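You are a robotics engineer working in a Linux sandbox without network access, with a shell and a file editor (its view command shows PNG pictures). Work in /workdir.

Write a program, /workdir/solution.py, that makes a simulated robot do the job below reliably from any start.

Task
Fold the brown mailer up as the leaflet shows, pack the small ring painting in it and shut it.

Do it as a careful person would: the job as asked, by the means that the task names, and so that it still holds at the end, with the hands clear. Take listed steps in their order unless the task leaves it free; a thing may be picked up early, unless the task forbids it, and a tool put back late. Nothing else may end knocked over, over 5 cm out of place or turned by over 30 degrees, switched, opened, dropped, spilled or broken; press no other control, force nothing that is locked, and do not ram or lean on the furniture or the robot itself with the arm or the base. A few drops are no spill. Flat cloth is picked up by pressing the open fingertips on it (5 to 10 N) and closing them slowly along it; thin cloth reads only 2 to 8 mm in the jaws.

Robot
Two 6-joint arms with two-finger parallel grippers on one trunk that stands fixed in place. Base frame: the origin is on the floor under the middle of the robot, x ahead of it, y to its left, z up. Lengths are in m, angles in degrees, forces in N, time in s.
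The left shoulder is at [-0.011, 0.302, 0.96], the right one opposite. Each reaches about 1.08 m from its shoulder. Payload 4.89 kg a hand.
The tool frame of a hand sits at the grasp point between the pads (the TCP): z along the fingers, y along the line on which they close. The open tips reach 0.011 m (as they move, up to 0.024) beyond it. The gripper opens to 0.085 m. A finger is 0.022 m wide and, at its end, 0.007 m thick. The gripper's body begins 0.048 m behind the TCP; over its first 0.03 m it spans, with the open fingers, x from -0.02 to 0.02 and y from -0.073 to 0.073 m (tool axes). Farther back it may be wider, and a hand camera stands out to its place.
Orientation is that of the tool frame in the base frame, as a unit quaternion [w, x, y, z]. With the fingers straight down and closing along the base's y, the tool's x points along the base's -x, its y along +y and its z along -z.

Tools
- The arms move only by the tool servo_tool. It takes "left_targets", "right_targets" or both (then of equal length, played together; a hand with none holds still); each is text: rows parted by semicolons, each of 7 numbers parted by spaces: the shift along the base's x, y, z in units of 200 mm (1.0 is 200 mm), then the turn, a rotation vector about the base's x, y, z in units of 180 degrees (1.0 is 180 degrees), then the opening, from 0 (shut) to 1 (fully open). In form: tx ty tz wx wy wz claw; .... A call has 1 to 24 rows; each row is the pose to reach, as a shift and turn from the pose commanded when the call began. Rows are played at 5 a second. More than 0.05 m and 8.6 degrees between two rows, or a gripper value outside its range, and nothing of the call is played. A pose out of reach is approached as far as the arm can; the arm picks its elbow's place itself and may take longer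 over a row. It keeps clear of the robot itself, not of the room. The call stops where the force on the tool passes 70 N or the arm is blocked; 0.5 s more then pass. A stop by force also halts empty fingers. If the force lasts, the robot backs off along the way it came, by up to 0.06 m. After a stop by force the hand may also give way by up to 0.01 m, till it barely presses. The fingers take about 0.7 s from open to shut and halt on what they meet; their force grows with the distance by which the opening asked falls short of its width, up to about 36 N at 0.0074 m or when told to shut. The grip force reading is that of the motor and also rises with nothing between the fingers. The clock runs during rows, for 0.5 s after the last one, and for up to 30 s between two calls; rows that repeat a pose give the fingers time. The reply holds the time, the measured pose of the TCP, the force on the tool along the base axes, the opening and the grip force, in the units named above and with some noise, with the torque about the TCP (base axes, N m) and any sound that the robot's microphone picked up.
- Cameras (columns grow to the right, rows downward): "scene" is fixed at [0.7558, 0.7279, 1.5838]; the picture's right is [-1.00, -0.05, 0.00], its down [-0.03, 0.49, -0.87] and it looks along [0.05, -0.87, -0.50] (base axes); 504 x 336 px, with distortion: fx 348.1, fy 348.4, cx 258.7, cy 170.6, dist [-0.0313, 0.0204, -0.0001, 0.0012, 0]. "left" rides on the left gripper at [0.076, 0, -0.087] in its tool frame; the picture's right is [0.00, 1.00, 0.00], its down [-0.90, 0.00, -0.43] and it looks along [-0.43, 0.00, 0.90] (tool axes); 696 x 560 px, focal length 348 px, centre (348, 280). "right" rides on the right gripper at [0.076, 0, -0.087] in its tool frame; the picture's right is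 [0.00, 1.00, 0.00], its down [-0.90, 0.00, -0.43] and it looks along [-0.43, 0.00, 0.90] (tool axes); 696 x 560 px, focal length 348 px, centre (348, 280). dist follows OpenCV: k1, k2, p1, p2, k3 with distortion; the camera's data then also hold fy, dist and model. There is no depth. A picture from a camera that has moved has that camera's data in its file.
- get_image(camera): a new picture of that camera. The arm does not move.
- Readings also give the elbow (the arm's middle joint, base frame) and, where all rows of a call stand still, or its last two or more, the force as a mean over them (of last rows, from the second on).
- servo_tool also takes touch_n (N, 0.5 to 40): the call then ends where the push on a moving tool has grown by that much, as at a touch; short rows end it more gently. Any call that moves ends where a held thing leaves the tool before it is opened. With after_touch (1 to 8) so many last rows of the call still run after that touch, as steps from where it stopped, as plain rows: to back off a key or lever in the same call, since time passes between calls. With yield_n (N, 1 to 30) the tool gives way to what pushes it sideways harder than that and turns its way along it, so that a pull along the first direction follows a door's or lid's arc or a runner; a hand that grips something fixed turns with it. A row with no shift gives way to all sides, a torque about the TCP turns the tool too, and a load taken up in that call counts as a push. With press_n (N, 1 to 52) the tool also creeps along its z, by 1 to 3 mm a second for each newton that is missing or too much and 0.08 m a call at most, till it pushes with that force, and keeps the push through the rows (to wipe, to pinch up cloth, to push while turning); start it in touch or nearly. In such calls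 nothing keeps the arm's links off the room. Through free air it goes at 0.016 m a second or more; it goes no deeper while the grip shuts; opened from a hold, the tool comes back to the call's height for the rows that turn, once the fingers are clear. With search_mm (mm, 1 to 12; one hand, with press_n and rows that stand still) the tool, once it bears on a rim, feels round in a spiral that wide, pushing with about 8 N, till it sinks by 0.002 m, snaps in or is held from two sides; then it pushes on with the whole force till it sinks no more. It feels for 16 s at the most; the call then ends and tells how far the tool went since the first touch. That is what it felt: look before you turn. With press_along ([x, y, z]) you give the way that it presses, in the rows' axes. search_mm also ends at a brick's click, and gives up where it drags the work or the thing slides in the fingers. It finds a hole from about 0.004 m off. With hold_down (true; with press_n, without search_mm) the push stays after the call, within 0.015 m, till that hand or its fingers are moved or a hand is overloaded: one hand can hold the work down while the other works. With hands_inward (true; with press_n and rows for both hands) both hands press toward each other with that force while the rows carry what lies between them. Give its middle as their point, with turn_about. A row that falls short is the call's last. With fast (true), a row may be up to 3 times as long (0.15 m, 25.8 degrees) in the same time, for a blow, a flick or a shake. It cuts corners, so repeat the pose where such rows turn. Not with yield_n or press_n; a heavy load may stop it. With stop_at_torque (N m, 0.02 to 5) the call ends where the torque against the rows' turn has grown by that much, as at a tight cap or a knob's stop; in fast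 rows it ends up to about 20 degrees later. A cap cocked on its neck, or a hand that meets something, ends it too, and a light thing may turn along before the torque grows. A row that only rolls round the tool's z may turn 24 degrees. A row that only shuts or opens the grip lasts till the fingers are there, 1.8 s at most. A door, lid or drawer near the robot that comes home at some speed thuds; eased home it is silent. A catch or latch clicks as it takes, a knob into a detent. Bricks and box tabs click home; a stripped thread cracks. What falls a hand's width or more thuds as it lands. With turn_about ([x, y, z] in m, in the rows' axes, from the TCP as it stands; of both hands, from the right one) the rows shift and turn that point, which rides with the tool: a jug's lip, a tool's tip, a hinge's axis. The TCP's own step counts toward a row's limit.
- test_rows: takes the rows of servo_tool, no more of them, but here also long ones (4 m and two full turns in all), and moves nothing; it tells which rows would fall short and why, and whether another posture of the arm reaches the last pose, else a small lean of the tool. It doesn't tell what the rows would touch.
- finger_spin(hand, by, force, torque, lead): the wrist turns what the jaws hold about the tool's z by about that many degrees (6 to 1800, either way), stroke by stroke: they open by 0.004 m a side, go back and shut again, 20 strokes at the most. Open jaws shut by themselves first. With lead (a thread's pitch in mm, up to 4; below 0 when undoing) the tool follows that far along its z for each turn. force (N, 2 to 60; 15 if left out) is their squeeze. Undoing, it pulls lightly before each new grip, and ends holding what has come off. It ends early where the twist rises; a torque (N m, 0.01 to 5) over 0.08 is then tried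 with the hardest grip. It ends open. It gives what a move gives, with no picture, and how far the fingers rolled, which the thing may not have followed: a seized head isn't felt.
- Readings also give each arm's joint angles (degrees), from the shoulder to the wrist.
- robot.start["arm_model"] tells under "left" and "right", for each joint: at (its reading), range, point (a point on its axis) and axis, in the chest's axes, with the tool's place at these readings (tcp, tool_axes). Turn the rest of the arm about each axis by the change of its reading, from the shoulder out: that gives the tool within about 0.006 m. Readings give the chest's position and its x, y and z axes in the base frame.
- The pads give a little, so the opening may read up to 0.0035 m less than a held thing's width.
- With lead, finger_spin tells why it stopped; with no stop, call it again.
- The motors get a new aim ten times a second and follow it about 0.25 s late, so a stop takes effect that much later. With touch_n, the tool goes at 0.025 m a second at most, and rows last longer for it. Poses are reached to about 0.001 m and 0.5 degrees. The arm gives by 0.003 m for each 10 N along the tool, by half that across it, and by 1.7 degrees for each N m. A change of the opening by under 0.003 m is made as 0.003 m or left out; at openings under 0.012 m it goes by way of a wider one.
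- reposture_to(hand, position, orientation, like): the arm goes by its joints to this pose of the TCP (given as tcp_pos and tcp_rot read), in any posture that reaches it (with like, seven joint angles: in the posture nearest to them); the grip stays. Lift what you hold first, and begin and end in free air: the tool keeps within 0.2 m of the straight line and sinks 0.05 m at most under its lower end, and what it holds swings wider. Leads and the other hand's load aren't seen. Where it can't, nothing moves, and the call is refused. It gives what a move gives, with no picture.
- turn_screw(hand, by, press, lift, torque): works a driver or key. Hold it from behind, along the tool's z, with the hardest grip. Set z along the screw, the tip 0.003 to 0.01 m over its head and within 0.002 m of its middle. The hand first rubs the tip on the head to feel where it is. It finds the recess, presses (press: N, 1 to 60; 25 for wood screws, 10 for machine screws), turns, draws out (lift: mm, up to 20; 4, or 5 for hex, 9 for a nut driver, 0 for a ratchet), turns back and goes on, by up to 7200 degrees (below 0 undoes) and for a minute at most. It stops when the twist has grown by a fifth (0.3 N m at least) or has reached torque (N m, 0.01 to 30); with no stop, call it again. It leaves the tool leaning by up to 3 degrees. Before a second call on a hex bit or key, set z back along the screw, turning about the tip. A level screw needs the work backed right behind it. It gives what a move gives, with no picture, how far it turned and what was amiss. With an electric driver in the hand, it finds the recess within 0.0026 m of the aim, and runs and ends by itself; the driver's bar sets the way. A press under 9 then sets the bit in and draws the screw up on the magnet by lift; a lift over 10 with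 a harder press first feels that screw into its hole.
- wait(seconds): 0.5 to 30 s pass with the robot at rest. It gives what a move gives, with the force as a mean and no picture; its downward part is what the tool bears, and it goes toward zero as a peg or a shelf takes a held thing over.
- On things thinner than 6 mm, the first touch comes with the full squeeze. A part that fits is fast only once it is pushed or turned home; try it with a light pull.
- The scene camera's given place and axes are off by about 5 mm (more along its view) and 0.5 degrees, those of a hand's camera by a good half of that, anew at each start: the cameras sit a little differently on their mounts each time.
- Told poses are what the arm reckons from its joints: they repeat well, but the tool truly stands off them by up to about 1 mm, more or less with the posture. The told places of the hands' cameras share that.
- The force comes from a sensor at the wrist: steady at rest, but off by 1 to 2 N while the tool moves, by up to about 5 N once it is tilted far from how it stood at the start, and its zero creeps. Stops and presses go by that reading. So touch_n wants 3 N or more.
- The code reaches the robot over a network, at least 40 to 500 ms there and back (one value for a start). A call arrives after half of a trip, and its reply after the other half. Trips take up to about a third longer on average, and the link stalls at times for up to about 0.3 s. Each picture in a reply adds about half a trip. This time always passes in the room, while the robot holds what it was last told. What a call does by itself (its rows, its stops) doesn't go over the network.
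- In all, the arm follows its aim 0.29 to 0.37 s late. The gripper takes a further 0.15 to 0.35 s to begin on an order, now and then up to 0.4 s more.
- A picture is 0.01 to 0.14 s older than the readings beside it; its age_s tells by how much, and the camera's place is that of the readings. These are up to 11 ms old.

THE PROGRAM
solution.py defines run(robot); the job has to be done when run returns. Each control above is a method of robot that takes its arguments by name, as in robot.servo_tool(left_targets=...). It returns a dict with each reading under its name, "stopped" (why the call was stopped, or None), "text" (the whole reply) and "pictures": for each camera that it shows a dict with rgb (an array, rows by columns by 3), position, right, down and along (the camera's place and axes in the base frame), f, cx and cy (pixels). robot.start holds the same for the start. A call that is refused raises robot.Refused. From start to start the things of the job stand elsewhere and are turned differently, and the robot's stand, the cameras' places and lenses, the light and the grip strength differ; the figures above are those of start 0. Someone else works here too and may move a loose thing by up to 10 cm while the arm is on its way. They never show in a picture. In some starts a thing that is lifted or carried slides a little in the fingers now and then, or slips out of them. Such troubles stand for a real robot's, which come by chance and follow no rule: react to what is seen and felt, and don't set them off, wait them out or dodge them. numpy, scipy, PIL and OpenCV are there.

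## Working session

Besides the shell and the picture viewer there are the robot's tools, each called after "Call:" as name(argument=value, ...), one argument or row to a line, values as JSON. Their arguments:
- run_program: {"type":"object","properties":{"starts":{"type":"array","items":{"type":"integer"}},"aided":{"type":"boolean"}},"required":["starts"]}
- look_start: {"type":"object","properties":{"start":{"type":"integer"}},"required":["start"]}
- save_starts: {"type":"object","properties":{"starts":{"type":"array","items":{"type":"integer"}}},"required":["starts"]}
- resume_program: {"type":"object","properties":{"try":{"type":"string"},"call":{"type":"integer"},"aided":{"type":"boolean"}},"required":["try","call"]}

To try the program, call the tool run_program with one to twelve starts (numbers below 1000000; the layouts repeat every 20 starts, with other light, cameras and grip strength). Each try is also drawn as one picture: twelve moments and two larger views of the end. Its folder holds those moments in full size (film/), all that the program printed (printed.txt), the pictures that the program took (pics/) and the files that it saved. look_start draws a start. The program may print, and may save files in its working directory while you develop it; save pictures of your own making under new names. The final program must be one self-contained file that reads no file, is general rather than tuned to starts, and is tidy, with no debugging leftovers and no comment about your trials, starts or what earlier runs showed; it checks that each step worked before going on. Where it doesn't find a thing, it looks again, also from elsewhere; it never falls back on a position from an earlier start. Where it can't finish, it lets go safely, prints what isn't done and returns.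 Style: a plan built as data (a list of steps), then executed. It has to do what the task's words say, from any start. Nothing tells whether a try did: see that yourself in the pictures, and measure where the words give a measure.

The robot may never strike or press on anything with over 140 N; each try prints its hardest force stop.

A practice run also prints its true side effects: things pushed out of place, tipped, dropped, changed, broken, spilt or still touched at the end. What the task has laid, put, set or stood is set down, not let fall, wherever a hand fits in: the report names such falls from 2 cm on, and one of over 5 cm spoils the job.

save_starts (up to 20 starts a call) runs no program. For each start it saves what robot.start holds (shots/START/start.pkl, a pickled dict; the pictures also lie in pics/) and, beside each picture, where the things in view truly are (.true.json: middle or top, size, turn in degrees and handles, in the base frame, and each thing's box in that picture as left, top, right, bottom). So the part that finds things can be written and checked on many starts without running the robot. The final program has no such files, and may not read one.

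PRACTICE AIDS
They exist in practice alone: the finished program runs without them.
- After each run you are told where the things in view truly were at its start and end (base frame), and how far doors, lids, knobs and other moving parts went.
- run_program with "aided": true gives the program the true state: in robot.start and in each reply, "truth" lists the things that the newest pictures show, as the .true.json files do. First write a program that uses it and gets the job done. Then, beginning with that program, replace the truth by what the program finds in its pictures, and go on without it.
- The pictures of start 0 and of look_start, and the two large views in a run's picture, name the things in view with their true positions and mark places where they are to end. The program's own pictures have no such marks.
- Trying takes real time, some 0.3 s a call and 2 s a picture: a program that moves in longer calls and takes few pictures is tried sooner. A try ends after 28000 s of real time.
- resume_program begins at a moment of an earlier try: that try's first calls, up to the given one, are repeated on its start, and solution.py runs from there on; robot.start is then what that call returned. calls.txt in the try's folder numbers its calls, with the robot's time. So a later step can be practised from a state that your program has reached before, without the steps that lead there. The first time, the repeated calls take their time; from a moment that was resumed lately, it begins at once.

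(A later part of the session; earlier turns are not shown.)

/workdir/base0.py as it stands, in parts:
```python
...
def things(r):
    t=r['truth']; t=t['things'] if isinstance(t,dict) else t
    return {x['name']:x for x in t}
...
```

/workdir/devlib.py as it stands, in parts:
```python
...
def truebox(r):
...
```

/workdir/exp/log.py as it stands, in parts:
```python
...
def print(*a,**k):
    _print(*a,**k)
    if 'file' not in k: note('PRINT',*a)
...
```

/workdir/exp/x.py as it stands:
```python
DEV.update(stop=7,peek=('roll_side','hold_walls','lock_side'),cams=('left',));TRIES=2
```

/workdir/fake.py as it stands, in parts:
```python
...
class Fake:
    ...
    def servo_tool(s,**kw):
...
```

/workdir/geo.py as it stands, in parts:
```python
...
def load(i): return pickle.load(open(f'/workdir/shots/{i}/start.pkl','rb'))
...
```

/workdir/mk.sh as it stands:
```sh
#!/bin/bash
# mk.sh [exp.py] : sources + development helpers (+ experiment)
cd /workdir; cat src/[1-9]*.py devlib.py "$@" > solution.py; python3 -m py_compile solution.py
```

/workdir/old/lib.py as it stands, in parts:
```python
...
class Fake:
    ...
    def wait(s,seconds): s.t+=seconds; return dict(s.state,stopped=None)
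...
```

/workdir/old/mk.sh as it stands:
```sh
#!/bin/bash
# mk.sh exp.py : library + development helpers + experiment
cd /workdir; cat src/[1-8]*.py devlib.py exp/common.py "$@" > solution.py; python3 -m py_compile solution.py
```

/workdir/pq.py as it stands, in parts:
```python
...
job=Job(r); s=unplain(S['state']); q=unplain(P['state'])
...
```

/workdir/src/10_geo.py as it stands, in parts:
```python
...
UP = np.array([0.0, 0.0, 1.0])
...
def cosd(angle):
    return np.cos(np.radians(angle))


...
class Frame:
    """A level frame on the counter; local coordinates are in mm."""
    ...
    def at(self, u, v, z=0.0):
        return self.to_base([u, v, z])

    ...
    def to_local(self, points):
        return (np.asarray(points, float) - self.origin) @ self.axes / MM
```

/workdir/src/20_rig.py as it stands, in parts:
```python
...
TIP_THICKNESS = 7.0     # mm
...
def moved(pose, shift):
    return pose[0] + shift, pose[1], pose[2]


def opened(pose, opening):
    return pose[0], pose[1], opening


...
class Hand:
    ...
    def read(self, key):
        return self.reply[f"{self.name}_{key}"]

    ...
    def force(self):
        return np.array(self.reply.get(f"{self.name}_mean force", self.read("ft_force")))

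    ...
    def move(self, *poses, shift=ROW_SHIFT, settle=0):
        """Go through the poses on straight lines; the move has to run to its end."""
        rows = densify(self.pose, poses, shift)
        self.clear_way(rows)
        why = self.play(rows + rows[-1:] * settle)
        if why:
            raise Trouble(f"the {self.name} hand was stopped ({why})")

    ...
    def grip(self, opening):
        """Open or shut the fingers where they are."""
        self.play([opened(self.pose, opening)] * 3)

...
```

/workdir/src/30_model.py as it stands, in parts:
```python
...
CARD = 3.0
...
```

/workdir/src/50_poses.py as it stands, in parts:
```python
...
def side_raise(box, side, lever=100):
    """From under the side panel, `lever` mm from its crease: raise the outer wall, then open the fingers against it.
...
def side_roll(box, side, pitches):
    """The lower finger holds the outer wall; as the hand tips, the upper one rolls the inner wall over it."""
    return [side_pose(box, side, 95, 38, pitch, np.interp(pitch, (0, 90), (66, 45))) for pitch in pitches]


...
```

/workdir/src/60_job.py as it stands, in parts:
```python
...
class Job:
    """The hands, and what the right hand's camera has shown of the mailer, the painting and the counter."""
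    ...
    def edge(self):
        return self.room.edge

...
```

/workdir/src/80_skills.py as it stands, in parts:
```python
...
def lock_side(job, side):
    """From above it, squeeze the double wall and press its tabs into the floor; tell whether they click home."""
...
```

Call:
run_program(
  starts=[629,669],
  aided=true,
)

```text
start 629: the program ran to its end; ended at 492 s after 291 calls; force stops 0; side effects: none; picture: runs/146_start629/film.png
truly, at the start (base frame, m): brown mailer middle [0.745, -0.001, 0.913], turned -56.0 degrees; small ring painting middle [0.812, 0.344, 0.967], turned -177.0 degrees; brown mailer inside top [0.748, 0.001, 0.914], turned -56.0 degrees; brown mailer left front ear middle [0.608, 0.048, 0.913], turned to -0.0 degrees (shut 90.0, open 0.0); brown mailer front wall middle [0.672, -0.05, 0.913], turned to -0.0 degrees (shut 90.0, open 0.0); brown mailer left inner wall middle [0.646, 0.148, 0.913], turned to 0.0 degrees (shut 90.0, open 0.0); brown mailer left wall top middle [0.662, 0.123, 0.913], turned to -0.0 degrees (shut 90.0, open 0.0); brown mailer right front ear middle [0.738, -0.147, 0.913], turned to -0.0 degrees (shut 90.0, open 0.0); brown mailer left outer wall middle [0.678, 0.098, 0.913], turned to -0.0 degrees (shut 90.0, open 0.0); brown mailer left back ear middle [0.752, 0.144, 0.913], turned to -0.0 degrees (shut 90.0, open 0.0)
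truly, at the end (base frame, m): brown mailer middle [0.647, -0.009, 0.912], turned -10.0 degrees; small ring painting middle [0.812, 0.344, 0.967], turned -177.0 degrees; brown mailer inside top [0.648, -0.005, 0.914], turned -10.0 degrees; brown mailer left lid wing middle [0.558, 0.072, 1.027], turned to -0.3 degrees (shut 90.0, open 0.0); brown mailer left wall top middle [0.559, 0.006, 0.965], turned to 94.7 degrees (shut 90.0, open 0.0); brown mailer left outer wall middle [0.555, 0.007, 0.939], turned to 89.5 degrees (shut 90.0, open 0.0); brown mailer left inner wall middle [0.562, 0.006, 0.939], turned to 84.5 degrees (shut 90.0, open 0.0); brown mailer tuck flap middle [0.659, 0.057, 1.108], turned to 0.1 degrees (shut 90.0, open 0.0); brown mailer lid middle [0.658, 0.054, 1.025], turned to -1.3 degrees (shut 90.0, open 0.0); brown mailer front wall middle [0.637, -0.07, 0.939], turned to 89.0 degrees (shut 90.0, open 0.0); brown mailer back wall middle [0.658, 0.052, 0.939], turned to 89.3 degrees (shut 90.0, open 0.0); brown mailer right lid wing middle [0.758, 0.037, 1.027], turned to 1.2 degrees (shut 90.0, open 0.0); brown mailer right front ear middle [0.734, -0.059, 0.938], turned to 81.2 degrees (shut 90.0, open 0.0); brown mailer right back ear middle [0.747, 0.01, 0.938], turned to 80.2 degrees (shut 90.0, open 0.0); brown mailer right outer wall middle [0.766, -0.029, 0.913], turned to 0.9 degrees (shut 90.0, open 0.0); brown mailer right wall top middle [0.795, -0.034, 0.913], turned to 0.3 degrees (shut 90.0, open 0.0)
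truly, parts that move: brown mailer left front ear turns from 90 (shut) to 0 (open) degrees: -0 at the start, -11 to 139.8 on the way, 89.5 at the end; brown mailer front wall turns from 90 (shut) to 0 (open) degrees: -0 at the start, -0 to 141.5 on the way, 89 at the end; brown mailer left inner wall turns from 90 (shut) to 0 (open) degrees: 0 at the start, 0 to 104.2 on the way, 84.5 at the end; brown mailer left wall top turns from 90 (shut) to 0 (open) degrees: -0 at the start, -0 to 153.6 on the way, 94.7 at the end; brown mailer right front ear turns from 90 (shut) to 0 (open) degrees: -0 at the start, -8.7 to 141.7 on the way, 81.2 at the end; brown mailer left outer wall turns from 90 (shut) to 0 (open) degrees: -0 at the start, -28.8 to 90.3 on the way, 89.5 at the end; brown mailer left back ear turns from 90 (shut) to 0 (open) degrees: -0 at the start, -9.6 to 141.2 on the way, 89.5 at the end; brown mailer right outer wall turns from 90 (shut) to 0 (open) degrees: -0 at the start, -9.4 to 1.1 on the way, 0.9 at the end
roll the first side wall over and lock it: it has not worked
The mailer is folded, packed and shut.

start 669: the program ran to its end; ended at 521 s after 294 calls; force stops 0; side effects: none; picture: runs/146_start669/film.png
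truly, at the start (base frame, m): brown mailer middle [0.745, -0.001, 0.913], turned -56.0 degrees; small ring painting middle [0.812, 0.344, 0.967], turned -177.0 degrees; brown mailer inside top [0.748, 0.001, 0.914], turned -56.0 degrees; brown mailer front wall middle [0.672, -0.05, 0.913], turned to -0.0 degrees (shut 90.0, open 0.0); brown mailer left inner wall middle [0.646, 0.148, 0.913], turned to 0.0 degrees (shut 90.0, open 0.0); brown mailer right front ear middle [0.738, -0.147, 0.913], turned to -0.0 degrees (shut 90.0, open 0.0); brown mailer left wall top middle [0.662, 0.123, 0.913], turned to -0.0 degrees (shut 90.0, open 0.0); brown mailer left front ear middle [0.608, 0.048, 0.913], turned to -0.0 degrees (shut 90.0, open 0.0); brown mailer left outer wall middle [0.678, 0.098, 0.913], turned to -0.0 degrees (shut 90.0, open 0.0); brown mailer left back ear middle [0.752, 0.144, 0.913], turned to -0.0 degrees (shut 90.0, open 0.0); brown mailer right outer wall middle [0.812, -0.101, 0.913], turned to -0.0 degrees (shut 90.0, open 0.0); brown mailer right wall top middle [0.828, -0.126, 0.913], turned to -0.0 degrees (shut 90.0, open 0.0); brown mailer right inner wall middle [0.845, -0.15, 0.913], turned to 0.0 degrees (shut 90.0, open 0.0); picture holder middle [0.812, 0.344, 0.928], turned -177.0 degrees
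truly, at the end (base frame, m): brown mailer middle [0.649, 0.011, 0.912], turned -10.0 degrees; small ring painting middle [0.812, 0.344, 0.967], turned -177.0 degrees; brown mailer inside top [0.649, 0.015, 0.914], turned -10.0 degrees; brown mailer left inner wall middle [0.501, 0.038, 0.944], turned to 0.8 degrees (shut 90.0, open 0.0); brown mailer left wall top middle [0.504, 0.037, 0.915], turned to 84.0 degrees (shut 90.0, open 0.0); brown mailer left lid wing middle [0.564, 0.112, 1.025], turned to -1.4 degrees (shut 90.0, open 0.0); brown mailer left outer wall middle [0.531, 0.033, 0.912], turned to -1.6 degrees (shut 90.0, open 0.0); brown mailer left front ear middle [0.549, -0.01, 0.941], turned to 81.0 degrees (shut 90.0, open 0.0); brown mailer left back ear middle [0.564, 0.067, 0.942], turned to 81.9 degrees (shut 90.0, open 0.0); brown mailer tuck flap middle [0.667, 0.11, 1.104], turned to 0.0 degrees (shut 90.0, open 0.0); brown mailer lid middle [0.664, 0.093, 1.023], turned to -1.0 degrees (shut 90.0, open 0.0); brown mailer front wall middle [0.637, -0.053, 0.938], turned to 81.9 degrees (shut 90.0, open 0.0); brown mailer back wall middle [0.661, 0.077, 0.939], turned to 79.4 degrees (shut 90.0, open 0.0); brown mailer right lid wing middle [0.763, 0.075, 1.025], turned to 1.2 degrees (shut 90.0, open 0.0); brown mailer right front ear middle [0.734, -0.043, 0.941], turned to 81.8 degrees (shut 90.0, open 0.0); brown mailer right back ear middle [0.748, 0.034, 0.942], turned to 81.4 degrees (shut 90.0, open 0.0)
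truly, parts that move: brown mailer front wall turns from 90 (shut) to 0 (open) degrees: -0 at the start, -0 to 141.6 on the way, 81.9 at the end; brown mailer left inner wall turns from 90 (shut) to 0 (open) degrees: 0 at the start, 0 to 9.4 on the way, 0.8 at the end; brown mailer right front ear turns from 90 (shut) to 0 (open) degrees: -0 at the start, -9 to 142.4 on the way, 81.8 at the end; brown mailer left wall top turns from 90 (shut) to 0 (open) degrees: -0 at the start, -0 to 147.6 on the way, 84 at the end; brown mailer left front ear turns from 90 (shut) to 0 (open) degrees: -0 at the start, -11.3 to 141.3 on the way, 81 at the end; brown mailer left outer wall turns from 90 (shut) to 0 (open) degrees: -0 at the start, -31.2 to 48.9 on the way, -1.6 at the end; brown mailer left back ear turns from 90 (shut) to 0 (open) degrees: -0 at the start, -11.5 to 142.8 on the way, 81.9 at the end; brown mailer right outer wall turns from 90 (shut) to 0 (open) degrees: -0 at the start, -10.2 to 1 on the way, 0.2 at the end
roll the first side wall over and lock it: the inner wall did not go down into the box
roll the first side wall over and lock it: it has not worked
Not done: roll the first side wall over and lock it; roll the other side wall over and lock it; stand the painting in the box; lay the painting flat; fold one wing of the lid in; fold the other wing in; fold the flap; shut the lid
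```

```bash
cd /workdir && sed -n '/STEP 6/,/PRINT/p' runs/146_start629/log.txt | cut -c1-250 | head -n 50; grep SEE runs/146_start629/log.txt | tail -n 6 | cut -c1-220; sed -n 1,38p src/50_poses.py
```

```text
STEP 6 roll the first side wall over and lock it calls 148
  149 t321 r hold_walls/travel/send [ 89.6 -33.2  77.8] w46.4 [-0.3 -1.3 -0.1]  
       back 73, front 77, L front ear 80, R back ear 80, R front ear 81  box [ 0.  -0.5] 0.2 tilt 0 
  151 t326 l hold_walls/travel/send [-96.9   0.8  99.2] w85.2 [-0.6 -0.6  0.1]  
       front 77, L back ear 81, L front ear 80, R back ear 80, R front ear 81  box [ 0.  -0.5] 0.2 tilt 0 
  153 t327 r close_in/travel/send [ 89.7 -33.3  77.9] w46.4 [-0.6 -1.  -0.4]  
       front 77, L back ear 81, L front ear 80, R back ear 80, R front ear 81  box [ 0.  -0.5] 0.2 tilt 0 
 pic 28 confirm 
  AGREE 95%
  156 t331 r approach/touch/send [90.   6.9 14.2] w46.4 [ 0.2 -1.  -0.1]  
  157 t334 l approach/touch/send [-97.4   0.1  65.5] w85.2 [-0.4 -0.3  0.8]  
       back 73, front 77, L back ear 81, L front ear 80, R back ear 80, R front ear 81  box [ 0.  -0.5] 0.2 tilt 0 
  159 t335 l hold_walls/move/send [-96.2   0.1  56. ] w85.7 [-0.3 -0.5  3.5]  
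       back 74, front 77, L back ear 82, L front ear 80, R back ear 80, R front ear 81  box [ 0.  -0.5] 0.2 tilt 0 
  161 t336 l hold_walls/move/send [-95.4  -0.5  52.7] w76.8 [-1.2 -0.2  5.6]  
       back 81, front 82, L back ear 85, L front ear 84, R back ear 80, R front ear 81  box [ 0.  -0.5] 0.2 tilt 2 
  163 t338 l hold_walls/move/send [-94.3  -0.2  50.1] w64.8 [-1.5 -0.4  5.6]  
       front 88, L back ear 86, L front ear 84, R back ear 80, R front ear 81  box [ 0.  -0.5] 0.2 tilt 1 
  165 t339 l hold_walls/move/send [-92.9  -0.   48.8] w54.7 [-1.8 -0.2  6.8]  
       front 92, L back ear 87, L front ear 85, R back ear 80, R front ear 81  box [ 0.3 -0.5] 0.1 tilt 0 
  167 t341 r shut_on/grip/send [89.8  8.1 12.5] w3.2 [ 1.  -1.1  0.2]  
       front 92, L back ear 87, L front ear 85, R back ear 90, R front ear 90  box [ 0.3 -0.5] 0.1 tilt 0 
  169 t343 l hold_walls/move/send [-93.1   0.2 106.8] w58.8 [-0.1 -0.7  0.6]  
       back 91, front 92, L back ear 81, L front ear 80, lid -2, R back ear 90, R front ear 90  box [-0.5  0.1] -0.1 tilt 0 
  171 t348 l roll_side/travel/send [-230.    -7.5  -20.4] w0.0 [-2.   0.8 -0.1]  
       back 91, front 92, L front ear 80, R back ear 90, R front ear 90  box [-0.4 -0.3] 0.0 tilt 0 
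  173 t354 l roll_side/move/send [-100.9   -8.3   64.6] w49.1 [-14.5  -1.9   3.5]  
       back 89, front 90, L back ear 99, L front ear 99, L inner 5, L outer 21, L top 126, R back ear 96, R front ear 96  box [ 8.9 -1.3] -0.1 tilt 0 
  175 t355 l roll_side/move/send [-101.4   -8.2   70.7] w67.2 [-12.4  -0.9  -1. ]  
       back 89, front 90, L back ear 109, L front ear 110, L inner 6, L outer 18, L top 137, R back ear 97, R front ear 97  box [ 9.1 -1.3] -0.1 tilt 0 
  177 t358 l roll_side/move/send [-71.8  -7.9  51.3] w53.6 [-2.2  1.2  1.1]  
       front 89, L back ear 89, L front ear 89, L inner 6, L outer 7, L top 138, R back ear 90, R front ear 90  box [ 0.7 -1.4] 0.1 tilt 0 
  179 t360 l roll_side/move/send [-71.6  -7.5  38.8] w44.9 [-0.2  0.1  2. ]  
       back 89, front 90, L back ear 83, L front ear 87, L inner 6, L outer 3, L top 135, R back ear 90, R front ear 90  box [ 0.1 -1.2] 0.3 tilt 0 
  181 t362 l lock_side/move/send [-73.2  -8.   23.6] w44.9 [0.9 0.3 3.1]  
       back 90, front 90, L back ear 82, L front ear 88, L inner 7, L outer -12, L top 147, R back ear 90, R front ear 90  box [-0.1 -0.9] 0.2 tilt 0 
  183 t366 l lock_side/move/send [-91.6  -7.6  15.5] w3.2 [4.5 0.3 3.9]  
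       front 90, L back ear 85, L front ear 90, L inner 8, L outer -17, L top 154, R back ear 89, R front ear 89  box [-1.5 -0.5] 0.0 tilt 0 
  185 t369 l lock_side/grip/send [-91.   -7.6  18.2] w30.4 [ 1.5 -0.2  3.4]  
       front 90, L back ear 81, L front ear 82, L inner 7, L outer -29, L top 147, R back ear 89, R front ear 89  box [-1.5 -0.5] 0.0 tilt 0 
  187 t371 l lock_side/move/send [-85.9  -8.   65.5] w0.0 [-0.5 -0.3  0.1]  
       back 90, front 90, L back ear 81, L front ear 80, L outer -12, R back ear 90, R front ear 90  box [-0.6 -0.8] 0.2 tilt 0 
  189 t373 l lock_side/touch/send [-86.4  -8.   49.5] w0.0 [-0.6 -0.2  0.5]  
       front 90, L back ear 81, L front ear 80, L outer -12, L top 90, R back ear 90, R front ear 90  box [-0.4 -0.8] 0.2 tilt 0 
  191 t375 l lock_side/press/send [-86.2  -7.6  24.1] w0.0 [-0.5  0.1  2.9]  
       front 90, L back ear 81, L front ear 78, L outer -12, L top 90, R back ear 90, R front ear 90  box [-0.4 -0.8] 0.2 tilt 0 
  193 t376 l rise/move/send [-86.1  -7.9  39.1] w0.0 [ 0.  -0.1 -0.2]  
       front 90, L back ear 81, L front ear 78, L outer -12, L top 90, R back ear 90, R front ear 90  box [-0.4 -0.8] 0.2 tilt 0 
  195 t378 l roll_side/move/send [-75.2  -8.2  74.4] w49.6 [-0.6 -0.3  0.4]  
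       front 90, L back ear 81, L front ear 78, L outer -12, R back ear 90, R front ear 90  box [-0.4 -0.8] 0.2 tilt 0 
  SEE 85% err [-0.8 -0.8  0.3] y-0.2 moved [-1. -0.] y-0 fe+ 81/81 be+ 80/80 front 79/78 back 75/75
  SEE 90% err [0.3 1.  0.3] y-0.1 moved [2. 1.] y-0 front 79/79 back 68/67 fe+ 82/81 be+ 83/80
  SEE 83% err [-0.   0.4  0.3] y-0.2 moved [ 0. -0.] y0 fe- 81/80 be- 80/81 front 78/77 back 73/73 fe+ 83/81 be+ 84/80
  SEE 77% err [0.6 0.3 0.3] y-0.0 moved [0. 0.] y0 outer- 37/-12 top- 91/90 inner- 92/1 fe- 88/80 be- 92/81 front 82/82 back 79/79 fe+ 83/81 be+ 86/80
  SEE 78% err [0.8 0.1 0.3] y0.1 moved [ 0. -0.] y0 outer- 35/-12 top- 87/90 inner- 92/1 fe- 89/80 be- 92/81 front 83/82 back 79/79 fe+ 84/81 be+ 87/80
  SEE 87% err [ 0.9 -0.2  0.3] y0.3 moved [ 0. -1.] y0 fe+ 84/81 be+ 87/80


# ---------------------------------------------------------------- poses of the hands

ENDS = {"front": -1, "back": 1}
WALL_OVERFOLD, EAR_OVERFOLD, WING_OVERFOLD = 147.0, 145.0, 148.0    # card springs back by about 60 degrees


def dipping(way, pitch):
    """The unit vector that points `pitch` degrees below the level direction `way`."""
    return way * cosd(pitch) - UP * sind(pitch)


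def vantage(target, azimuth, slant, span):
    """The camera `span` mm from the target, which it sees above the open fingers."""
    inward = -heading(azimuth)
    axes = tool_axes(dipping(inward, 108 - slant), -inward)
    return target - MM * span * dipping(inward, 90 - slant) - axes @ CAMERA_PLACE, axes, FULL_OPEN


def pinch(box, panel, folds, spot, way, camera, lift=0.0):
    """The pads on both faces of a panel. The tips' `spot` and the fingers' `way` are given on the flat blank."""
    turn, shift = fold(folds)[panel]
    axes = box.axes @ turn @ tool_axes(heading(way), camera * heading(way + 90))
    return tip_pose(box.to_base(turn @ [*spot, CARD / 2] + shift + lift * UP), axes)


def dip(angle):
    """While the card that they raise is still low, the fingers point down a little: the wrist then clears the stand."""
    return max(0.0, 14 - angle / 4)


def ear_pinch(box, wall, angle):
    """The ear on side +1 is the handle by which a wall is folded."""
    end, ear = ENDS[wall], (f"{wall} ear", 1)
    return pinch(box, ear, {wall: angle, ear: dip(angle)}, (116, 85 * end), 180 + 30 * end, end, lift=1.0)
```

```bash
cd /workdir && grep -n "roll_side/travel" runs/146_start669/log.txt runs/146_start629/log.txt runs/127_start520/log.txt | cut -c1-150; ls -d runs/12[6-9]* runs/13[0-7]* | tr '\n' ' '; cat > exp/raise.py <<'E'

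def run(robot):
    class R_: pass
    T={}
    for c in ('scene','left'): T.update(things(robot.get_image(camera=c)))
    q={'truth':list(T.values())}; tb=truebox(q); side=X.get('side',-1); n='left' if side<0 else 'right'
    w=R_(); w.start={**robot.wait(seconds=0.5),**pickle.load(open('/workdir/runs/%s/step00.pkl'%X['model'],'rb'))['model']}; w.Refused=robot.Refused
    out=[]
    def servo(**kw):
        r=robot.servo_tool(**kw); h=job.left; h.reply=r; g=robot.get_image(camera='left'); T=things(g); r['heard']=(r.get('heard') or '')+(g.get('heard') or '')
        if 'brown mailer %s outer wall'%n not in T: T.update(things(robot.get_image(camera='right')))
        m=T.get('brown mailer')
        out.append('%s w%.0f F%s %s tilt %s z %s%s%s'%(tb.to_local(h.tip)[::2].round(0),h.width,(h.force@tb.axes)[::2].round(1),'/'.join('%.0f'%T.get('brown mailer %s %s'%(n,k),{'now':-1})['now'] for k in('outer wall','wall top','inner wall','front ear','back ear')),m and m['tilt'],m and tb.to_local(m['centre'])[::2].round(0),' CLICK'*r.get('heard','').count('click'),' stop'*bool(r['stopped'])))
        return r
    w.servo_tool=servo; job=Job(w); job.left.busy=job.right.busy=True; job.left.pose=opened(job.left.pose,0.0)
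    box=job.box=Frame(tb.at(side*X.get('du',0),0,X.get('dz',0)),tb.yaw); hand=job.left
    try:
        ready,*raising=side_raise(box,side,*X.get('args',())); n_=X.get('each',99)
        for i in range(0,12,n_): hand.move(*(raising[i:i+n_] if i+n_<12 else raising[i:]))
        hand.move(*side_roll(box, side, range(0, 61, 6))); hand.move(*side_roll(box, side, range(66, 91, 6)))
        print('locked',lock_side(job,side))
    except Trouble as e: print(e)
    print('\n'.join(out))
    hand.grip(60); hand.move(moved(hand.pose,0.06*UP)); job.right.grip(30)
E
echo "X=dict(model='146_start669',each=1)" > exp/x.py; ./mk.sh exp/raise.py exp/x.py
```

```text
runs/146_start669/log.txt:205:  173 t358 l roll_side/travel/send [-228.9   -8.4  -21. ] w0.0 [ 1.   2.1 -1.7]  
runs/146_start669/log.txt:261:  227 t446 l roll_side/travel/send [-230.9   -8.1  -20. ] w0.0 [ 1.   2.5 -1.2]  
runs/146_start669/log.txt:263:  229 t447 l roll_side/travel/send [-230.8   -8.   -20.1] w0.0 [ 1.3  2.3 -1.7]  
runs/146_start629/log.txt:203:  171 t348 l roll_side/travel/send [-230.    -7.5  -20.4] w0.0 [-2.   0.8 -0.1]  
runs/146_start629/log.txt:295:  260 t455 l roll_side/travel/send [-229.6   -8.4  -19.7] w0.0 [-1.9  0.3  0.5]  
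runs/127_start520/log.txt:162:  136 t357 l roll_side/travel/send [-229.9   -8.1  -19.9] w0.0 [-1.  -1.5 -1.8]  
runs/126_start512 runs/126_start513 runs/126_start514 runs/126_start515 runs/126_start516 runs/126_start517 runs/126_start518 runs/126_start519 runs/126_start520 runs/126_start529 runs/126_start533 runs/126_start536 runs/127_start514 runs/127_start520 runs/127_start529 runs/128_start520 runs/129_start520 runs/130_start520 runs/131_start520 runs/132_start520 runs/133_start520 runs/134_start520 runs/135_start520 runs/136_start520 runs/137_start520 
```

Call:
resume_program(
  try="146_start669",
  call=173,
  aided=true,
)

```text
start 669: the program ran to its end; ended at 404 s after 51 calls; force stops 0; side effects: none; picture: runs/147_start669/film.png
truly, at the start (base frame, m): brown mailer middle [0.745, -0.001, 0.913], turned -56.0 degrees; small ring painting middle [0.812, 0.344, 0.967], turned -177.0 degrees; brown mailer inside top [0.748, 0.001, 0.914], turned -56.0 degrees; brown mailer front wall middle [0.672, -0.05, 0.913], turned to -0.0 degrees (shut 90.0, open 0.0); brown mailer left inner wall middle [0.646, 0.148, 0.913], turned to 0.0 degrees (shut 90.0, open 0.0); brown mailer right front ear middle [0.738, -0.147, 0.913], turned to -0.0 degrees (shut 90.0, open 0.0); brown mailer left wall top middle [0.662, 0.123, 0.913], turned to -0.0 degrees (shut 90.0, open 0.0); brown mailer left front ear middle [0.608, 0.048, 0.913], turned to -0.0 degrees (shut 90.0, open 0.0); brown mailer left outer wall middle [0.678, 0.098, 0.913], turned to -0.0 degrees (shut 90.0, open 0.0); brown mailer left back ear middle [0.752, 0.144, 0.913], turned to -0.0 degrees (shut 90.0, open 0.0); brown mailer right outer wall middle [0.812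, -0.101, 0.913], turned to -0.0 degrees (shut 90.0, open 0.0); brown mailer right wall top middle [0.828, -0.126, 0.913], turned to -0.0 degrees (shut 90.0, open 0.0); brown mailer right inner wall middle [0.845, -0.15, 0.913], turned to 0.0 degrees (shut 90.0, open 0.0); picture holder middle [0.812, 0.344, 0.928], turned -177.0 degrees
truly, at the end (base frame, m): brown mailer middle [0.647, 0.01, 0.912], turned -10.0 degrees; small ring painting middle [0.812, 0.344, 0.967], turned -177.0 degrees; brown mailer inside top [0.647, 0.014, 0.914], turned -10.0 degrees; brown mailer right front ear middle [0.733, -0.04, 0.937], turned to 81.9 degrees (shut 90.0, open 0.0); brown mailer right back ear middle [0.745, 0.029, 0.938], turned to 81.4 degrees (shut 90.0, open 0.0); brown mailer right outer wall middle [0.765, -0.01, 0.913], turned to 0.8 degrees (shut 90.0, open 0.0); brown mailer right wall top middle [0.794, -0.015, 0.913], turned to -0.1 degrees (shut 90.0, open 0.0); brown mailer left lid wing middle [0.558, 0.091, 1.027], turned to -1.1 degrees (shut 90.0, open 0.0); brown mailer left wall top middle [0.558, 0.026, 0.965], turned to 92.5 degrees (shut 90.0, open 0.0); brown mailer right inner wall middle [0.823, -0.021, 0.913], turned to -0.3 degrees (shut 90.0, open 0.0); brown mailer front wall middle [0.636, -0.05, 0.939], turned to 90.8 degrees (shut 90.0, open 0.0); brown mailer right lid wing middle [0.757, 0.055, 1.027], turned to 1.3 degrees (shut 90.0, open 0.0); brown mailer back wall middle [0.657, 0.071, 0.939], turned to 89.5 degrees (shut 90.0, open 0.0); brown mailer left inner wall middle [0.562, 0.025, 0.939], turned to 86.7 degrees (shut 90.0, open 0.0); brown mailer left outer wall middle [0.555, 0.027, 0.939], turned to 89.5 degrees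 (shut 90.0, open 0.0); brown mailer lid middle [0.658, 0.073, 1.025], turned to -1.4 degrees (shut 90.0, open 0.0)
truly, parts that move: brown mailer front wall turns from 90 (shut) to 0 (open) degrees: -0 at the start, -0 to 141.6 on the way, 90.8 at the end; brown mailer left inner wall turns from 90 (shut) to 0 (open) degrees: 0 at the start, 0 to 109.1 on the way, 86.7 at the end; brown mailer right front ear turns from 90 (shut) to 0 (open) degrees: -0 at the start, -9 to 142.4 on the way, 81.9 at the end; brown mailer left wall top turns from 90 (shut) to 0 (open) degrees: -0 at the start, -0 to 99.4 on the way, 92.5 at the end; brown mailer left front ear turns from 90 (shut) to 0 (open) degrees: -0 at the start, -11.3 to 141.3 on the way, 89.5 at the end; brown mailer left outer wall turns from 90 (shut) to 0 (open) degrees: -0 at the start, -2.2 to 90.5 on the way, 89.5 at the end; brown mailer left back ear turns from 90 (shut) to 0 (open) degrees: -0 at the start, -11.5 to 142.8 on the way, 89.5 at the end; brown mailer right outer wall turns from 90 (shut) to 0 (open) degrees: -0 at the start, -10.2 to 1 on the way, 0.8 at the end
locked True
[-193.  -20.] w0 F[ 0.2 -1.8] -0/0/0/81/82 tilt 0 z [-0.  2.]
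[-193.   -7.] w0 F[ 1.3 -1.6] 1/3/3/81/82 tilt 0 z [-0.  2.]
[-189.    8.] w0 F[-0.1 -3.3] 5/8/7/81/82 tilt 0 z [-0.  2.]
[-182.   22.] w0 F[-1.1 -3.4] 9/12/10/82/82 tilt 1 z [-0.  3.]
[-172.   34.] w0 F[-2.1 -3. ] 15/15/13/82/82 tilt 1 z [0. 3.]
[-162.   43.] w0 F[-2.9 -2.4] 24/17/11/84/82 tilt 0 z [0. 2.]
[-150.   49.] w0 F[-1.2 -2.1] 38/10/6/86/84 tilt 0 z [0. 2.]
[-139.   53.] w0 F[-1.4 -2.1] 48/9/4/87/86 tilt 0 z [0. 2.]
[-126.   55.] w0 F[-1.2 -2.6] 59/7/3/88/87 tilt 0 z [0. 2.]
[-115.   54.] w0 F[-1.2 -1.4] 69/6/2/88/88 tilt 0 z [0. 2.]
[-105.   52.] w0 F[-0.9 -1. ] 79/5/1/89/89 tilt 0 z [0. 2.]
[-100.   71.] w66 F[-1.  -3.1] 86/4/1/89/89 tilt 1 z [0. 3.]
[-73.  53.] w53 F[-0.9  2. ] 90/64/13/90/90 tilt 0 z [0. 2.]
[-73.  40.] w44 F[0.1 2.2] 90/99/12/90/90 tilt 0 z [-1.  2.]
[-75.  24.] w44 F[0.3 2.9] 90/99/32/90/90 tilt 0 z [0. 2.]
[-92.  15.] w9 F[5.3 2.3] 90/71/109/90/90 tilt 0 z [-2.  1.]
[-92.  16.] w30 F[-0.2  0.6] 90/77/102/90/90 tilt 0 z [-1.  2.]
[-88.  67.] w0 F[-0.8  0.9] 90/78/101/90/90 tilt 0 z [0. 2.]
[-87.  56.] w0 F[-1.  2.] 90/82/97/90/90 tilt 0 z [0. 2.] CLICK CLICK stop
[-86.  55.] w0 F[-1.1 17. ] 90/94/87/90/90 tilt 0 z [0. 2.]
[-88.  60.] w0 F[-1.2  0.2] 90/92/87/90/90 tilt 0 z [0. 2.]
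```

```bash
cd /workdir && grep -n "def side_raise" -A 14 bak/src_125/50_poses.py; grep -nE "^(BASE_U|WALL|BASE_V|CARD)|\"top\"" src/30_model.py | head; for r in 128 129 130 131 132; do echo "== $r $(tail -n 1 runs/${r}_start520/solution.py | cut -c1-150)"; grep "np.interp(angle" runs/${r}_start520/solution.py | cut -c1-110; head -n 9 runs/${r}_start520/printed.txt | cut -c1-100; done; sed -n 162,168p runs/127_start520/log.txt | cut -c1-200
```

```text
74:def side_raise(box, side, lever=100):
75-    """From under the side panel, `lever` mm from its crease: raise the outer wall, then open the fingers against it.
76-
77-    The fingers slide toward the crease all the while, so that they do not lift the box. They open
78-    slowly, or the lower one would ride over the wall's upper edge.
79-    """
80-    poses = [side_pose(box, side, u, -20, dip(-16)) for u in (230, BASE_U + lever)]
81-    for angle in range(0, 91, 9):
82-        radius, under = np.interp(angle, (0, 90), (lever, 45)), CARD / 2 + TIP_THICKNESS * cosd(angle)
83-        poses.append(side_pose(box, side, BASE_U + radius * cosd(angle) + under * sind(angle),
84-                               CARD / 2 + radius * sind(angle) - under * cosd(angle), dip(angle)))
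85-    return poses + [side_pose(box, side, 95, 45 - opening / 10, -6, opening)
86-                    for opening in range(12, 67, 9) for _ in range(2)]
87-
88-
6:CARD = 3.0
7:BASE_U, BASE_V, WALL = 93.2, 61.5, 53.0
32:        "top": ("outer", 146.2, [(146.2, -59), (153.1, -58.7), (153.1, 58.7), (146.2, 59)]),
33:        "inner": ("top", 153.1, [(153.1, -58.7), (205, -55.8), (205, 55.8), (153.1, 58.7)]),
54:    return {(name, side): 90.0 for name in ("outer", "top", "inner", "front ear", "back ear")} | UPRIGHT
91:CARD_COVER = {name: at_height(cover(panel[3], 16), CARD / 2) for name, panel in PANELS.items()}
== 128     print('width',r['left_gripper_width'],'tcp',b.to_local(r['left_tcp_pos']).round(1),'F',r['left_ft_force'])
        radius, under = np.interp(angle, (0, 90), (lever, 45)), CARD / 2 + TIP_THICKNESS * cosd(angle)
back 88, front 89, L back ear 89, L front ear 89, L inner 84, L outer 85, L top 41, R back ear 91, R
width 0.0504 tcp [-74.4  -5.3  38.7] F [-3.2, 1.7, 1.0]
== 129 X=dict(du=-3,dz=0)
        radius, under = np.interp(angle, (0, 90), (lever, 45)), CARD / 2 + TIP_THICKNESS * cosd(angle)
the inner wall did not go down into the box
[-72.  51.] w46 F[-3.  1.] 90/68/12
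[-74.  40.] w39 F[-1.  1.] 90/99/14 stop
[-73.  40.] w39 F[-3.  3.] 90/100/14
[-85.  20.] w21 F[ 9. 17.] 89/95/66
== 130 X=dict(du=-3,dz=0)
        radius, under = np.interp(angle, (0, 90), (lever, 45)), CARD / 2 + TIP_THICKNESS * cosd(angle)
locked False
[-70.  51.] w50 F[-4. -0.] 90/67/12
[-70.  39.] w46 F[-1.  1.] 90/99/11 stop
[-70.  39.] w46 F[-2.  2.] 90/99/11
[-69.  19.] w46 F[-3.  2.] 90/99/33
[-89.  17.] w10 F[2. 5.] 90/74/106
[-90.  18.] w30 F[ 0. -0.] 90/80/99
[-85.  66.] w0 F[-0. -0.] 90/80/99
[-84.  56.] w0 F[0. 2.] 90/80/99 stop
== 131 X=dict(du=0,dz=0)
        radius, under = np.interp(angle, (0, 90), (lever, 45)), CARD / 2 + TIP_THICKNESS * cosd(angle)
locked True
[-72.  51.] w54 F[-1.  1.] 90/65/13
[-72.  38.] w45 F[-0.  2.] 90/99/12
[-73.  25.] w42 F[-1.  4.] 90/100/30
[-92.  16.] w10 F[2. 5.] 90/74/106
[-92.  16.] w30 F[ 0. -0.] 90/78/101
[-87.  66.] w0 F[-0. -0.] 90/79/100
[-87.  56.] w0 F[0. 1.] 90/82/98 CLICK CLICK stop
[-86.  54.] w0 F[-0. 16.] 90/94/86
== 132 X=dict(du=-3,dz=-2)
        radius, under = np.interp(angle, (0, 90), (lever, 45)), CARD / 2 + TIP_THICKNESS * cosd(angle)
locked True
[-69.  50.] w52 F[-3. -0.] 90/68/12
[-70.  37.] w46 F[-4.  2.] 90/99/15
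[-71.  24.] w43 F[-1.  1.] 90/100/30 stop
[-71.  24.] w44 F[-5.  6.] 90/99/30
[-90.  16.] w10 F[-0.  7.] 90/74/106
[-90.  16.] w30 F[ 0. -0.] 90/79/100
[-84.  64.] w0 F[-0. -0.] 90/80/99
[-84.  56.] w0 F[0. 2.] 90/81/98 CLICK CLICK stop
  136 t357 l roll_side/travel/send [-229.9   -8.1  -19.9] w0.0 [-1.  -1.5 -1.8]  
  137 t362 l roll_side/move/send [-98.1  -8.1  64. ] w48.3 [-3.  -3.1 -3.3]  
  138 t364 l roll_side/move/send [-99.1  -7.9  70.7] w66.9 [-3.8 -2.9 -3.4]  
  139 t368 l roll_side/move/send [-72.2  -8.1  51.6] w50.7 [-1.6  0.4  0.9]  
  140 t370 l roll_side/move/send [-72.4  -8.   38.9] w44.7 [-1.   0.7  2.3]  
  141 t371 l lock_side/move/send [-72.8  -8.6  18.1] w44.7 [-0.6 -0.1  3.5]  
  142 t376 l lock_side/move/send [-91.8  -7.8  13.3] w9.3 [ 5.  -0.3  6.5]  
```

```bash
cd /workdir && sed -i "s/print('\\\\n'.join(out))/print('\\\\n'.join(out[1:-8] if n_==1 else out[:-7]))/" exp/raise.py && tail -n 2 exp/raise.py | head -n 1; echo "X=dict(model='146_start669',each=1,args=(68,))" > exp/x.py; ./mk.sh exp/raise.py exp/x.py
```

```text
    print('\n'.join(out[1:-8] if n_==1 else out[:-7]))
```

Call:
resume_program(
  try="146_start669",
  call=173,
  aided=true,
)

```text
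start 669: the program ran to its end; ended at 401 s after 51 calls; force stops 0; side effects: none; picture: runs/148_start669/film.png
truly, at the start (base frame, m): brown mailer middle [0.745, -0.001, 0.913], turned -56.0 degrees; small ring painting middle [0.812, 0.344, 0.967], turned -177.0 degrees; brown mailer inside top [0.748, 0.001, 0.914], turned -56.0 degrees; brown mailer front wall middle [0.672, -0.05, 0.913], turned to -0.0 degrees (shut 90.0, open 0.0); brown mailer left inner wall middle [0.646, 0.148, 0.913], turned to 0.0 degrees (shut 90.0, open 0.0); brown mailer right front ear middle [0.738, -0.147, 0.913], turned to -0.0 degrees (shut 90.0, open 0.0); brown mailer left wall top middle [0.662, 0.123, 0.913], turned to -0.0 degrees (shut 90.0, open 0.0); brown mailer left front ear middle [0.608, 0.048, 0.913], turned to -0.0 degrees (shut 90.0, open 0.0); brown mailer left outer wall middle [0.678, 0.098, 0.913], turned to -0.0 degrees (shut 90.0, open 0.0); brown mailer left back ear middle [0.752, 0.144, 0.913], turned to -0.0 degrees (shut 90.0, open 0.0); brown mailer right outer wall middle [0.812, -0.101, 0.913], turned to -0.0 degrees (shut 90.0, open 0.0); brown mailer right wall top middle [0.828, -0.126, 0.913], turned to -0.0 degrees (shut 90.0, open 0.0); brown mailer right inner wall middle [0.845, -0.15, 0.913], turned to 0.0 degrees (shut 90.0, open 0.0); picture holder middle [0.812, 0.344, 0.928], turned -177.0 degrees
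truly, at the end (base frame, m): brown mailer middle [0.647, 0.01, 0.912], turned -10.0 degrees; small ring painting middle [0.812, 0.344, 0.967], turned -177.0 degrees; brown mailer inside top [0.647, 0.014, 0.914], turned -10.0 degrees; brown mailer right front ear middle [0.733, -0.04, 0.937], turned to 81.9 degrees (shut 90.0, open 0.0); brown mailer right back ear middle [0.745, 0.029, 0.938], turned to 81.4 degrees (shut 90.0, open 0.0); brown mailer right outer wall middle [0.765, -0.01, 0.913], turned to 0.9 degrees (shut 90.0, open 0.0); brown mailer right wall top middle [0.794, -0.015, 0.913], turned to -0.1 degrees (shut 90.0, open 0.0); brown mailer left lid wing middle [0.558, 0.092, 1.027], turned to -1.1 degrees (shut 90.0, open 0.0); brown mailer left wall top middle [0.558, 0.026, 0.965], turned to 93.2 degrees (shut 90.0, open 0.0); brown mailer right inner wall middle [0.823, -0.021, 0.914], turned to -0.2 degrees (shut 90.0, open 0.0); brown mailer front wall middle [0.636, -0.05, 0.939], turned to 90.7 degrees (shut 90.0, open 0.0); brown mailer right lid wing middle [0.758, 0.056, 1.027], turned to 1.3 degrees (shut 90.0, open 0.0); brown mailer back wall middle [0.657, 0.071, 0.939], turned to 89.3 degrees (shut 90.0, open 0.0); brown mailer left inner wall middle [0.562, 0.025, 0.939], turned to 86.0 degrees (shut 90.0, open 0.0); brown mailer left outer wall middle [0.555, 0.027, 0.939], turned to 89.5 degrees (shut 90.0, open 0.0); brown mailer lid middle [0.658, 0.074, 1.025], turned to -1.3 degrees (shut 90.0, open 0.0)
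truly, parts that move: brown mailer front wall turns from 90 (shut) to 0 (open) degrees: -0 at the start, -0 to 92.2 on the way, 90.7 at the end; brown mailer left inner wall turns from 90 (shut) to 0 (open) degrees: 0 at the start, 0 to 108.4 on the way, 86 at the end; brown mailer right front ear turns from 90 (shut) to 0 (open) degrees: -0 at the start, -0 to 92.9 on the way, 81.9 at the end; brown mailer left wall top turns from 90 (shut) to 0 (open) degrees: -0 at the start, -0 to 99.5 on the way, 93.2 at the end; brown mailer left front ear turns from 90 (shut) to 0 (open) degrees: -0 at the start, -0 to 90 on the way, 89.5 at the end; brown mailer left outer wall turns from 90 (shut) to 0 (open) degrees: -0 at the start, -0.1 to 90.5 on the way, 89.5 at the end; brown mailer left back ear turns from 90 (shut) to 0 (open) degrees: -0 at the start, -0 to 90 on the way, 89.5 at the end; brown mailer right outer wall turns from 90 (shut) to 0 (open) degrees: -0 at the start, -0 to 1.1 on the way, 0.9 at the end
locked True
[-163.   -7.] w0 F[-6.5 -1.3] 1/9/8/81/82 tilt 1 z [5. 2.]
[-160.    3.] w0 F[-2.7 -2.7] 7/10/8/82/82 tilt 0 z [2. 2.]
[-156.   13.] w0 F[-2.  -3.3] 13/9/7/82/82 tilt 1 z [1. 3.]
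[-151.   22.] w0 F[-1.1 -4. ] 21/8/5/83/82 tilt 1 z [1. 4.]
[-145.   31.] w0 F[-1.2 -2.3] 32/6/4/85/83 tilt 1 z [1. 3.]
[-138.   37.] w0 F[-1.  -2.5] 41/4/3/86/85 tilt 1 z [1. 3.]
[-130.   42.] w0 F[-1.2 -2.3] 51/3/1/87/86 tilt 1 z [1. 2.]
[-121.   47.] w0 F[-1.1 -2.1] 61/2/1/88/87 tilt 1 z [1. 2.]
[-112.   48.] w0 F[-0.9 -2.1] 69/2/1/88/88 tilt 0 z [1. 2.]
[-104.   48.] w0 F[-1.2 -1.6] 79/1/1/89/89 tilt 0 z [1. 2.]
[-99.  72.] w66 F[-1.4 -3.7] 87/1/1/89/89 tilt 1 z [1. 3.]
[-72.  52.] w52 F[-1.5  2.1] 90/66/13/90/90 tilt 0 z [1. 2.]
```

```bash
cd /workdir && python3 - <<'E'
def sub(f,a,b):
    s=open(f).read(); assert s.count(a)==1,(f,a,s.count(a)); open(f,'w').write(s.replace(a,b))
sub('src/50_poses.py','''    The fingers slide toward the crease all the while, so that they do not lift the box. They open
    slowly, or the lower one would ride over the wall's upper edge.
''','''    The fingers slide toward the crease all the while, so that they do not lift the box, and most at
    first, so that the panel's other creases stay straight while it pushes the ears in. They open
    slowly, or the lower one would ride over the wall's upper edge.
''')
sub('src/50_poses.py','''        radius, under = np.interp(angle, (0, 90), (lever, 45)), CARD / 2 + TIP_THICKNESS * cosd(angle)
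''','''        radius = min(lever, np.interp(angle, (0, 18, 36, 90), (100, 72, 60, 45)))
        under = CARD / 2 + TIP_THICKNESS * cosd(angle)
''')
E
echo "X=dict(model='146_start669',each=99)" > exp/x.py; ./mk.sh exp/raise.py exp/x.py
```

```text
(no output)
```

Call:
resume_program(
  try="146_start669",
  call=173,
  aided=true,
)

```text
start 669: the program ran to its end; ended at 394 s after 33 calls; force stops 0; side effects: none; picture: runs/149_start669/film.png
truly, at the start (base frame, m): brown mailer middle [0.745, -0.001, 0.913], turned -56.0 degrees; small ring painting middle [0.812, 0.344, 0.967], turned -177.0 degrees; brown mailer inside top [0.748, 0.001, 0.914], turned -56.0 degrees; brown mailer front wall middle [0.672, -0.05, 0.913], turned to -0.0 degrees (shut 90.0, open 0.0); brown mailer left inner wall middle [0.646, 0.148, 0.913], turned to 0.0 degrees (shut 90.0, open 0.0); brown mailer right front ear middle [0.738, -0.147, 0.913], turned to -0.0 degrees (shut 90.0, open 0.0); brown mailer left wall top middle [0.662, 0.123, 0.913], turned to -0.0 degrees (shut 90.0, open 0.0); brown mailer left front ear middle [0.608, 0.048, 0.913], turned to -0.0 degrees (shut 90.0, open 0.0); brown mailer left outer wall middle [0.678, 0.098, 0.913], turned to -0.0 degrees (shut 90.0, open 0.0); brown mailer left back ear middle [0.752, 0.144, 0.913], turned to -0.0 degrees (shut 90.0, open 0.0); brown mailer right outer wall middle [0.812, -0.101, 0.913], turned to -0.0 degrees (shut 90.0, open 0.0); brown mailer right wall top middle [0.828, -0.126, 0.913], turned to -0.0 degrees (shut 90.0, open 0.0); brown mailer right inner wall middle [0.845, -0.15, 0.913], turned to 0.0 degrees (shut 90.0, open 0.0); picture holder middle [0.812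, 0.344, 0.928], turned -177.0 degrees
truly, at the end (base frame, m): brown mailer middle [0.646, 0.01, 0.912], turned -10.0 degrees; small ring painting middle [0.812, 0.344, 0.967], turned -177.0 degrees; brown mailer inside top [0.647, 0.014, 0.914], turned -10.0 degrees; brown mailer right front ear middle [0.733, -0.04, 0.938], turned to 81.9 degrees (shut 90.0, open 0.0); brown mailer right back ear middle [0.745, 0.029, 0.938], turned to 81.4 degrees (shut 90.0, open 0.0); brown mailer right outer wall middle [0.765, -0.01, 0.913], turned to 0.9 degrees (shut 90.0, open 0.0); brown mailer right wall top middle [0.794, -0.016, 0.913], turned to -0.1 degrees (shut 90.0, open 0.0); brown mailer left lid wing middle [0.558, 0.092, 1.027], turned to -1.1 degrees (shut 90.0, open 0.0); brown mailer left wall top middle [0.557, 0.025, 0.965], turned to 93.6 degrees (shut 90.0, open 0.0); brown mailer right inner wall middle [0.823, -0.021, 0.914], turned to -0.2 degrees (shut 90.0, open 0.0); brown mailer front wall middle [0.636, -0.05, 0.939], turned to 90.2 degrees (shut 90.0, open 0.0); brown mailer right lid wing middle [0.757, 0.056, 1.027], turned to 1.3 degrees (shut 90.0, open 0.0); brown mailer back wall middle [0.657, 0.071, 0.939], turned to 89.0 degrees (shut 90.0, open 0.0); brown mailer left inner wall middle [0.561, 0.025, 0.939], turned to 85.7 degrees (shut 90.0, open 0.0); brown mailer left outer wall middle [0.554, 0.026, 0.939], turned to 89.5 degrees (shut 90.0, open 0.0); brown mailer lid middle [0.657, 0.074, 1.025], turned to -1.3 degrees (shut 90.0, open 0.0)
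truly, parts that move: brown mailer front wall turns from 90 (shut) to 0 (open) degrees: -0 at the start, -0 to 92.2 on the way, 90.2 at the end; brown mailer left inner wall turns from 90 (shut) to 0 (open) degrees: 0 at the start, 0 to 109.3 on the way, 85.7 at the end; brown mailer right front ear turns from 90 (shut) to 0 (open) degrees: -0 at the start, -0 to 90.4 on the way, 81.9 at the end; brown mailer left wall top turns from 90 (shut) to 0 (open) degrees: -0 at the start, -0 to 99.6 on the way, 93.6 at the end; brown mailer left front ear turns from 90 (shut) to 0 (open) degrees: -0 at the start, -0 to 90 on the way, 89.5 at the end; brown mailer left outer wall turns from 90 (shut) to 0 (open) degrees: -0 at the start, -0.1 to 90.5 on the way, 89.5 at the end; brown mailer left back ear turns from 90 (shut) to 0 (open) degrees: -0 at the start, -0 to 90 on the way, 89.5 at the end; brown mailer right outer wall turns from 90 (shut) to 0 (open) degrees: -0 at the start, -0 to 1 on the way, 0.9 at the end
locked True
[-98.  64.] w48 F[-0.8 -3.5] 88/1/1/89/89 tilt 0 z [1. 2.]
[-99.  71.] w66 F[-0.9 -3.5] 88/1/1/89/89 tilt 1 z [0. 2.]
[-73.  52.] w52 F[-1.6  1.9] 90/65/12/90/90 tilt 0 z [0. 2.]
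[-73.  40.] w44 F[-1.1  3.3] 90/99/12/90/90 tilt 0 z [0. 2.]
[-74.  24.] w44 F[-0.6  3. ] 90/100/31/90/90 tilt 0 z [0. 2.]
```

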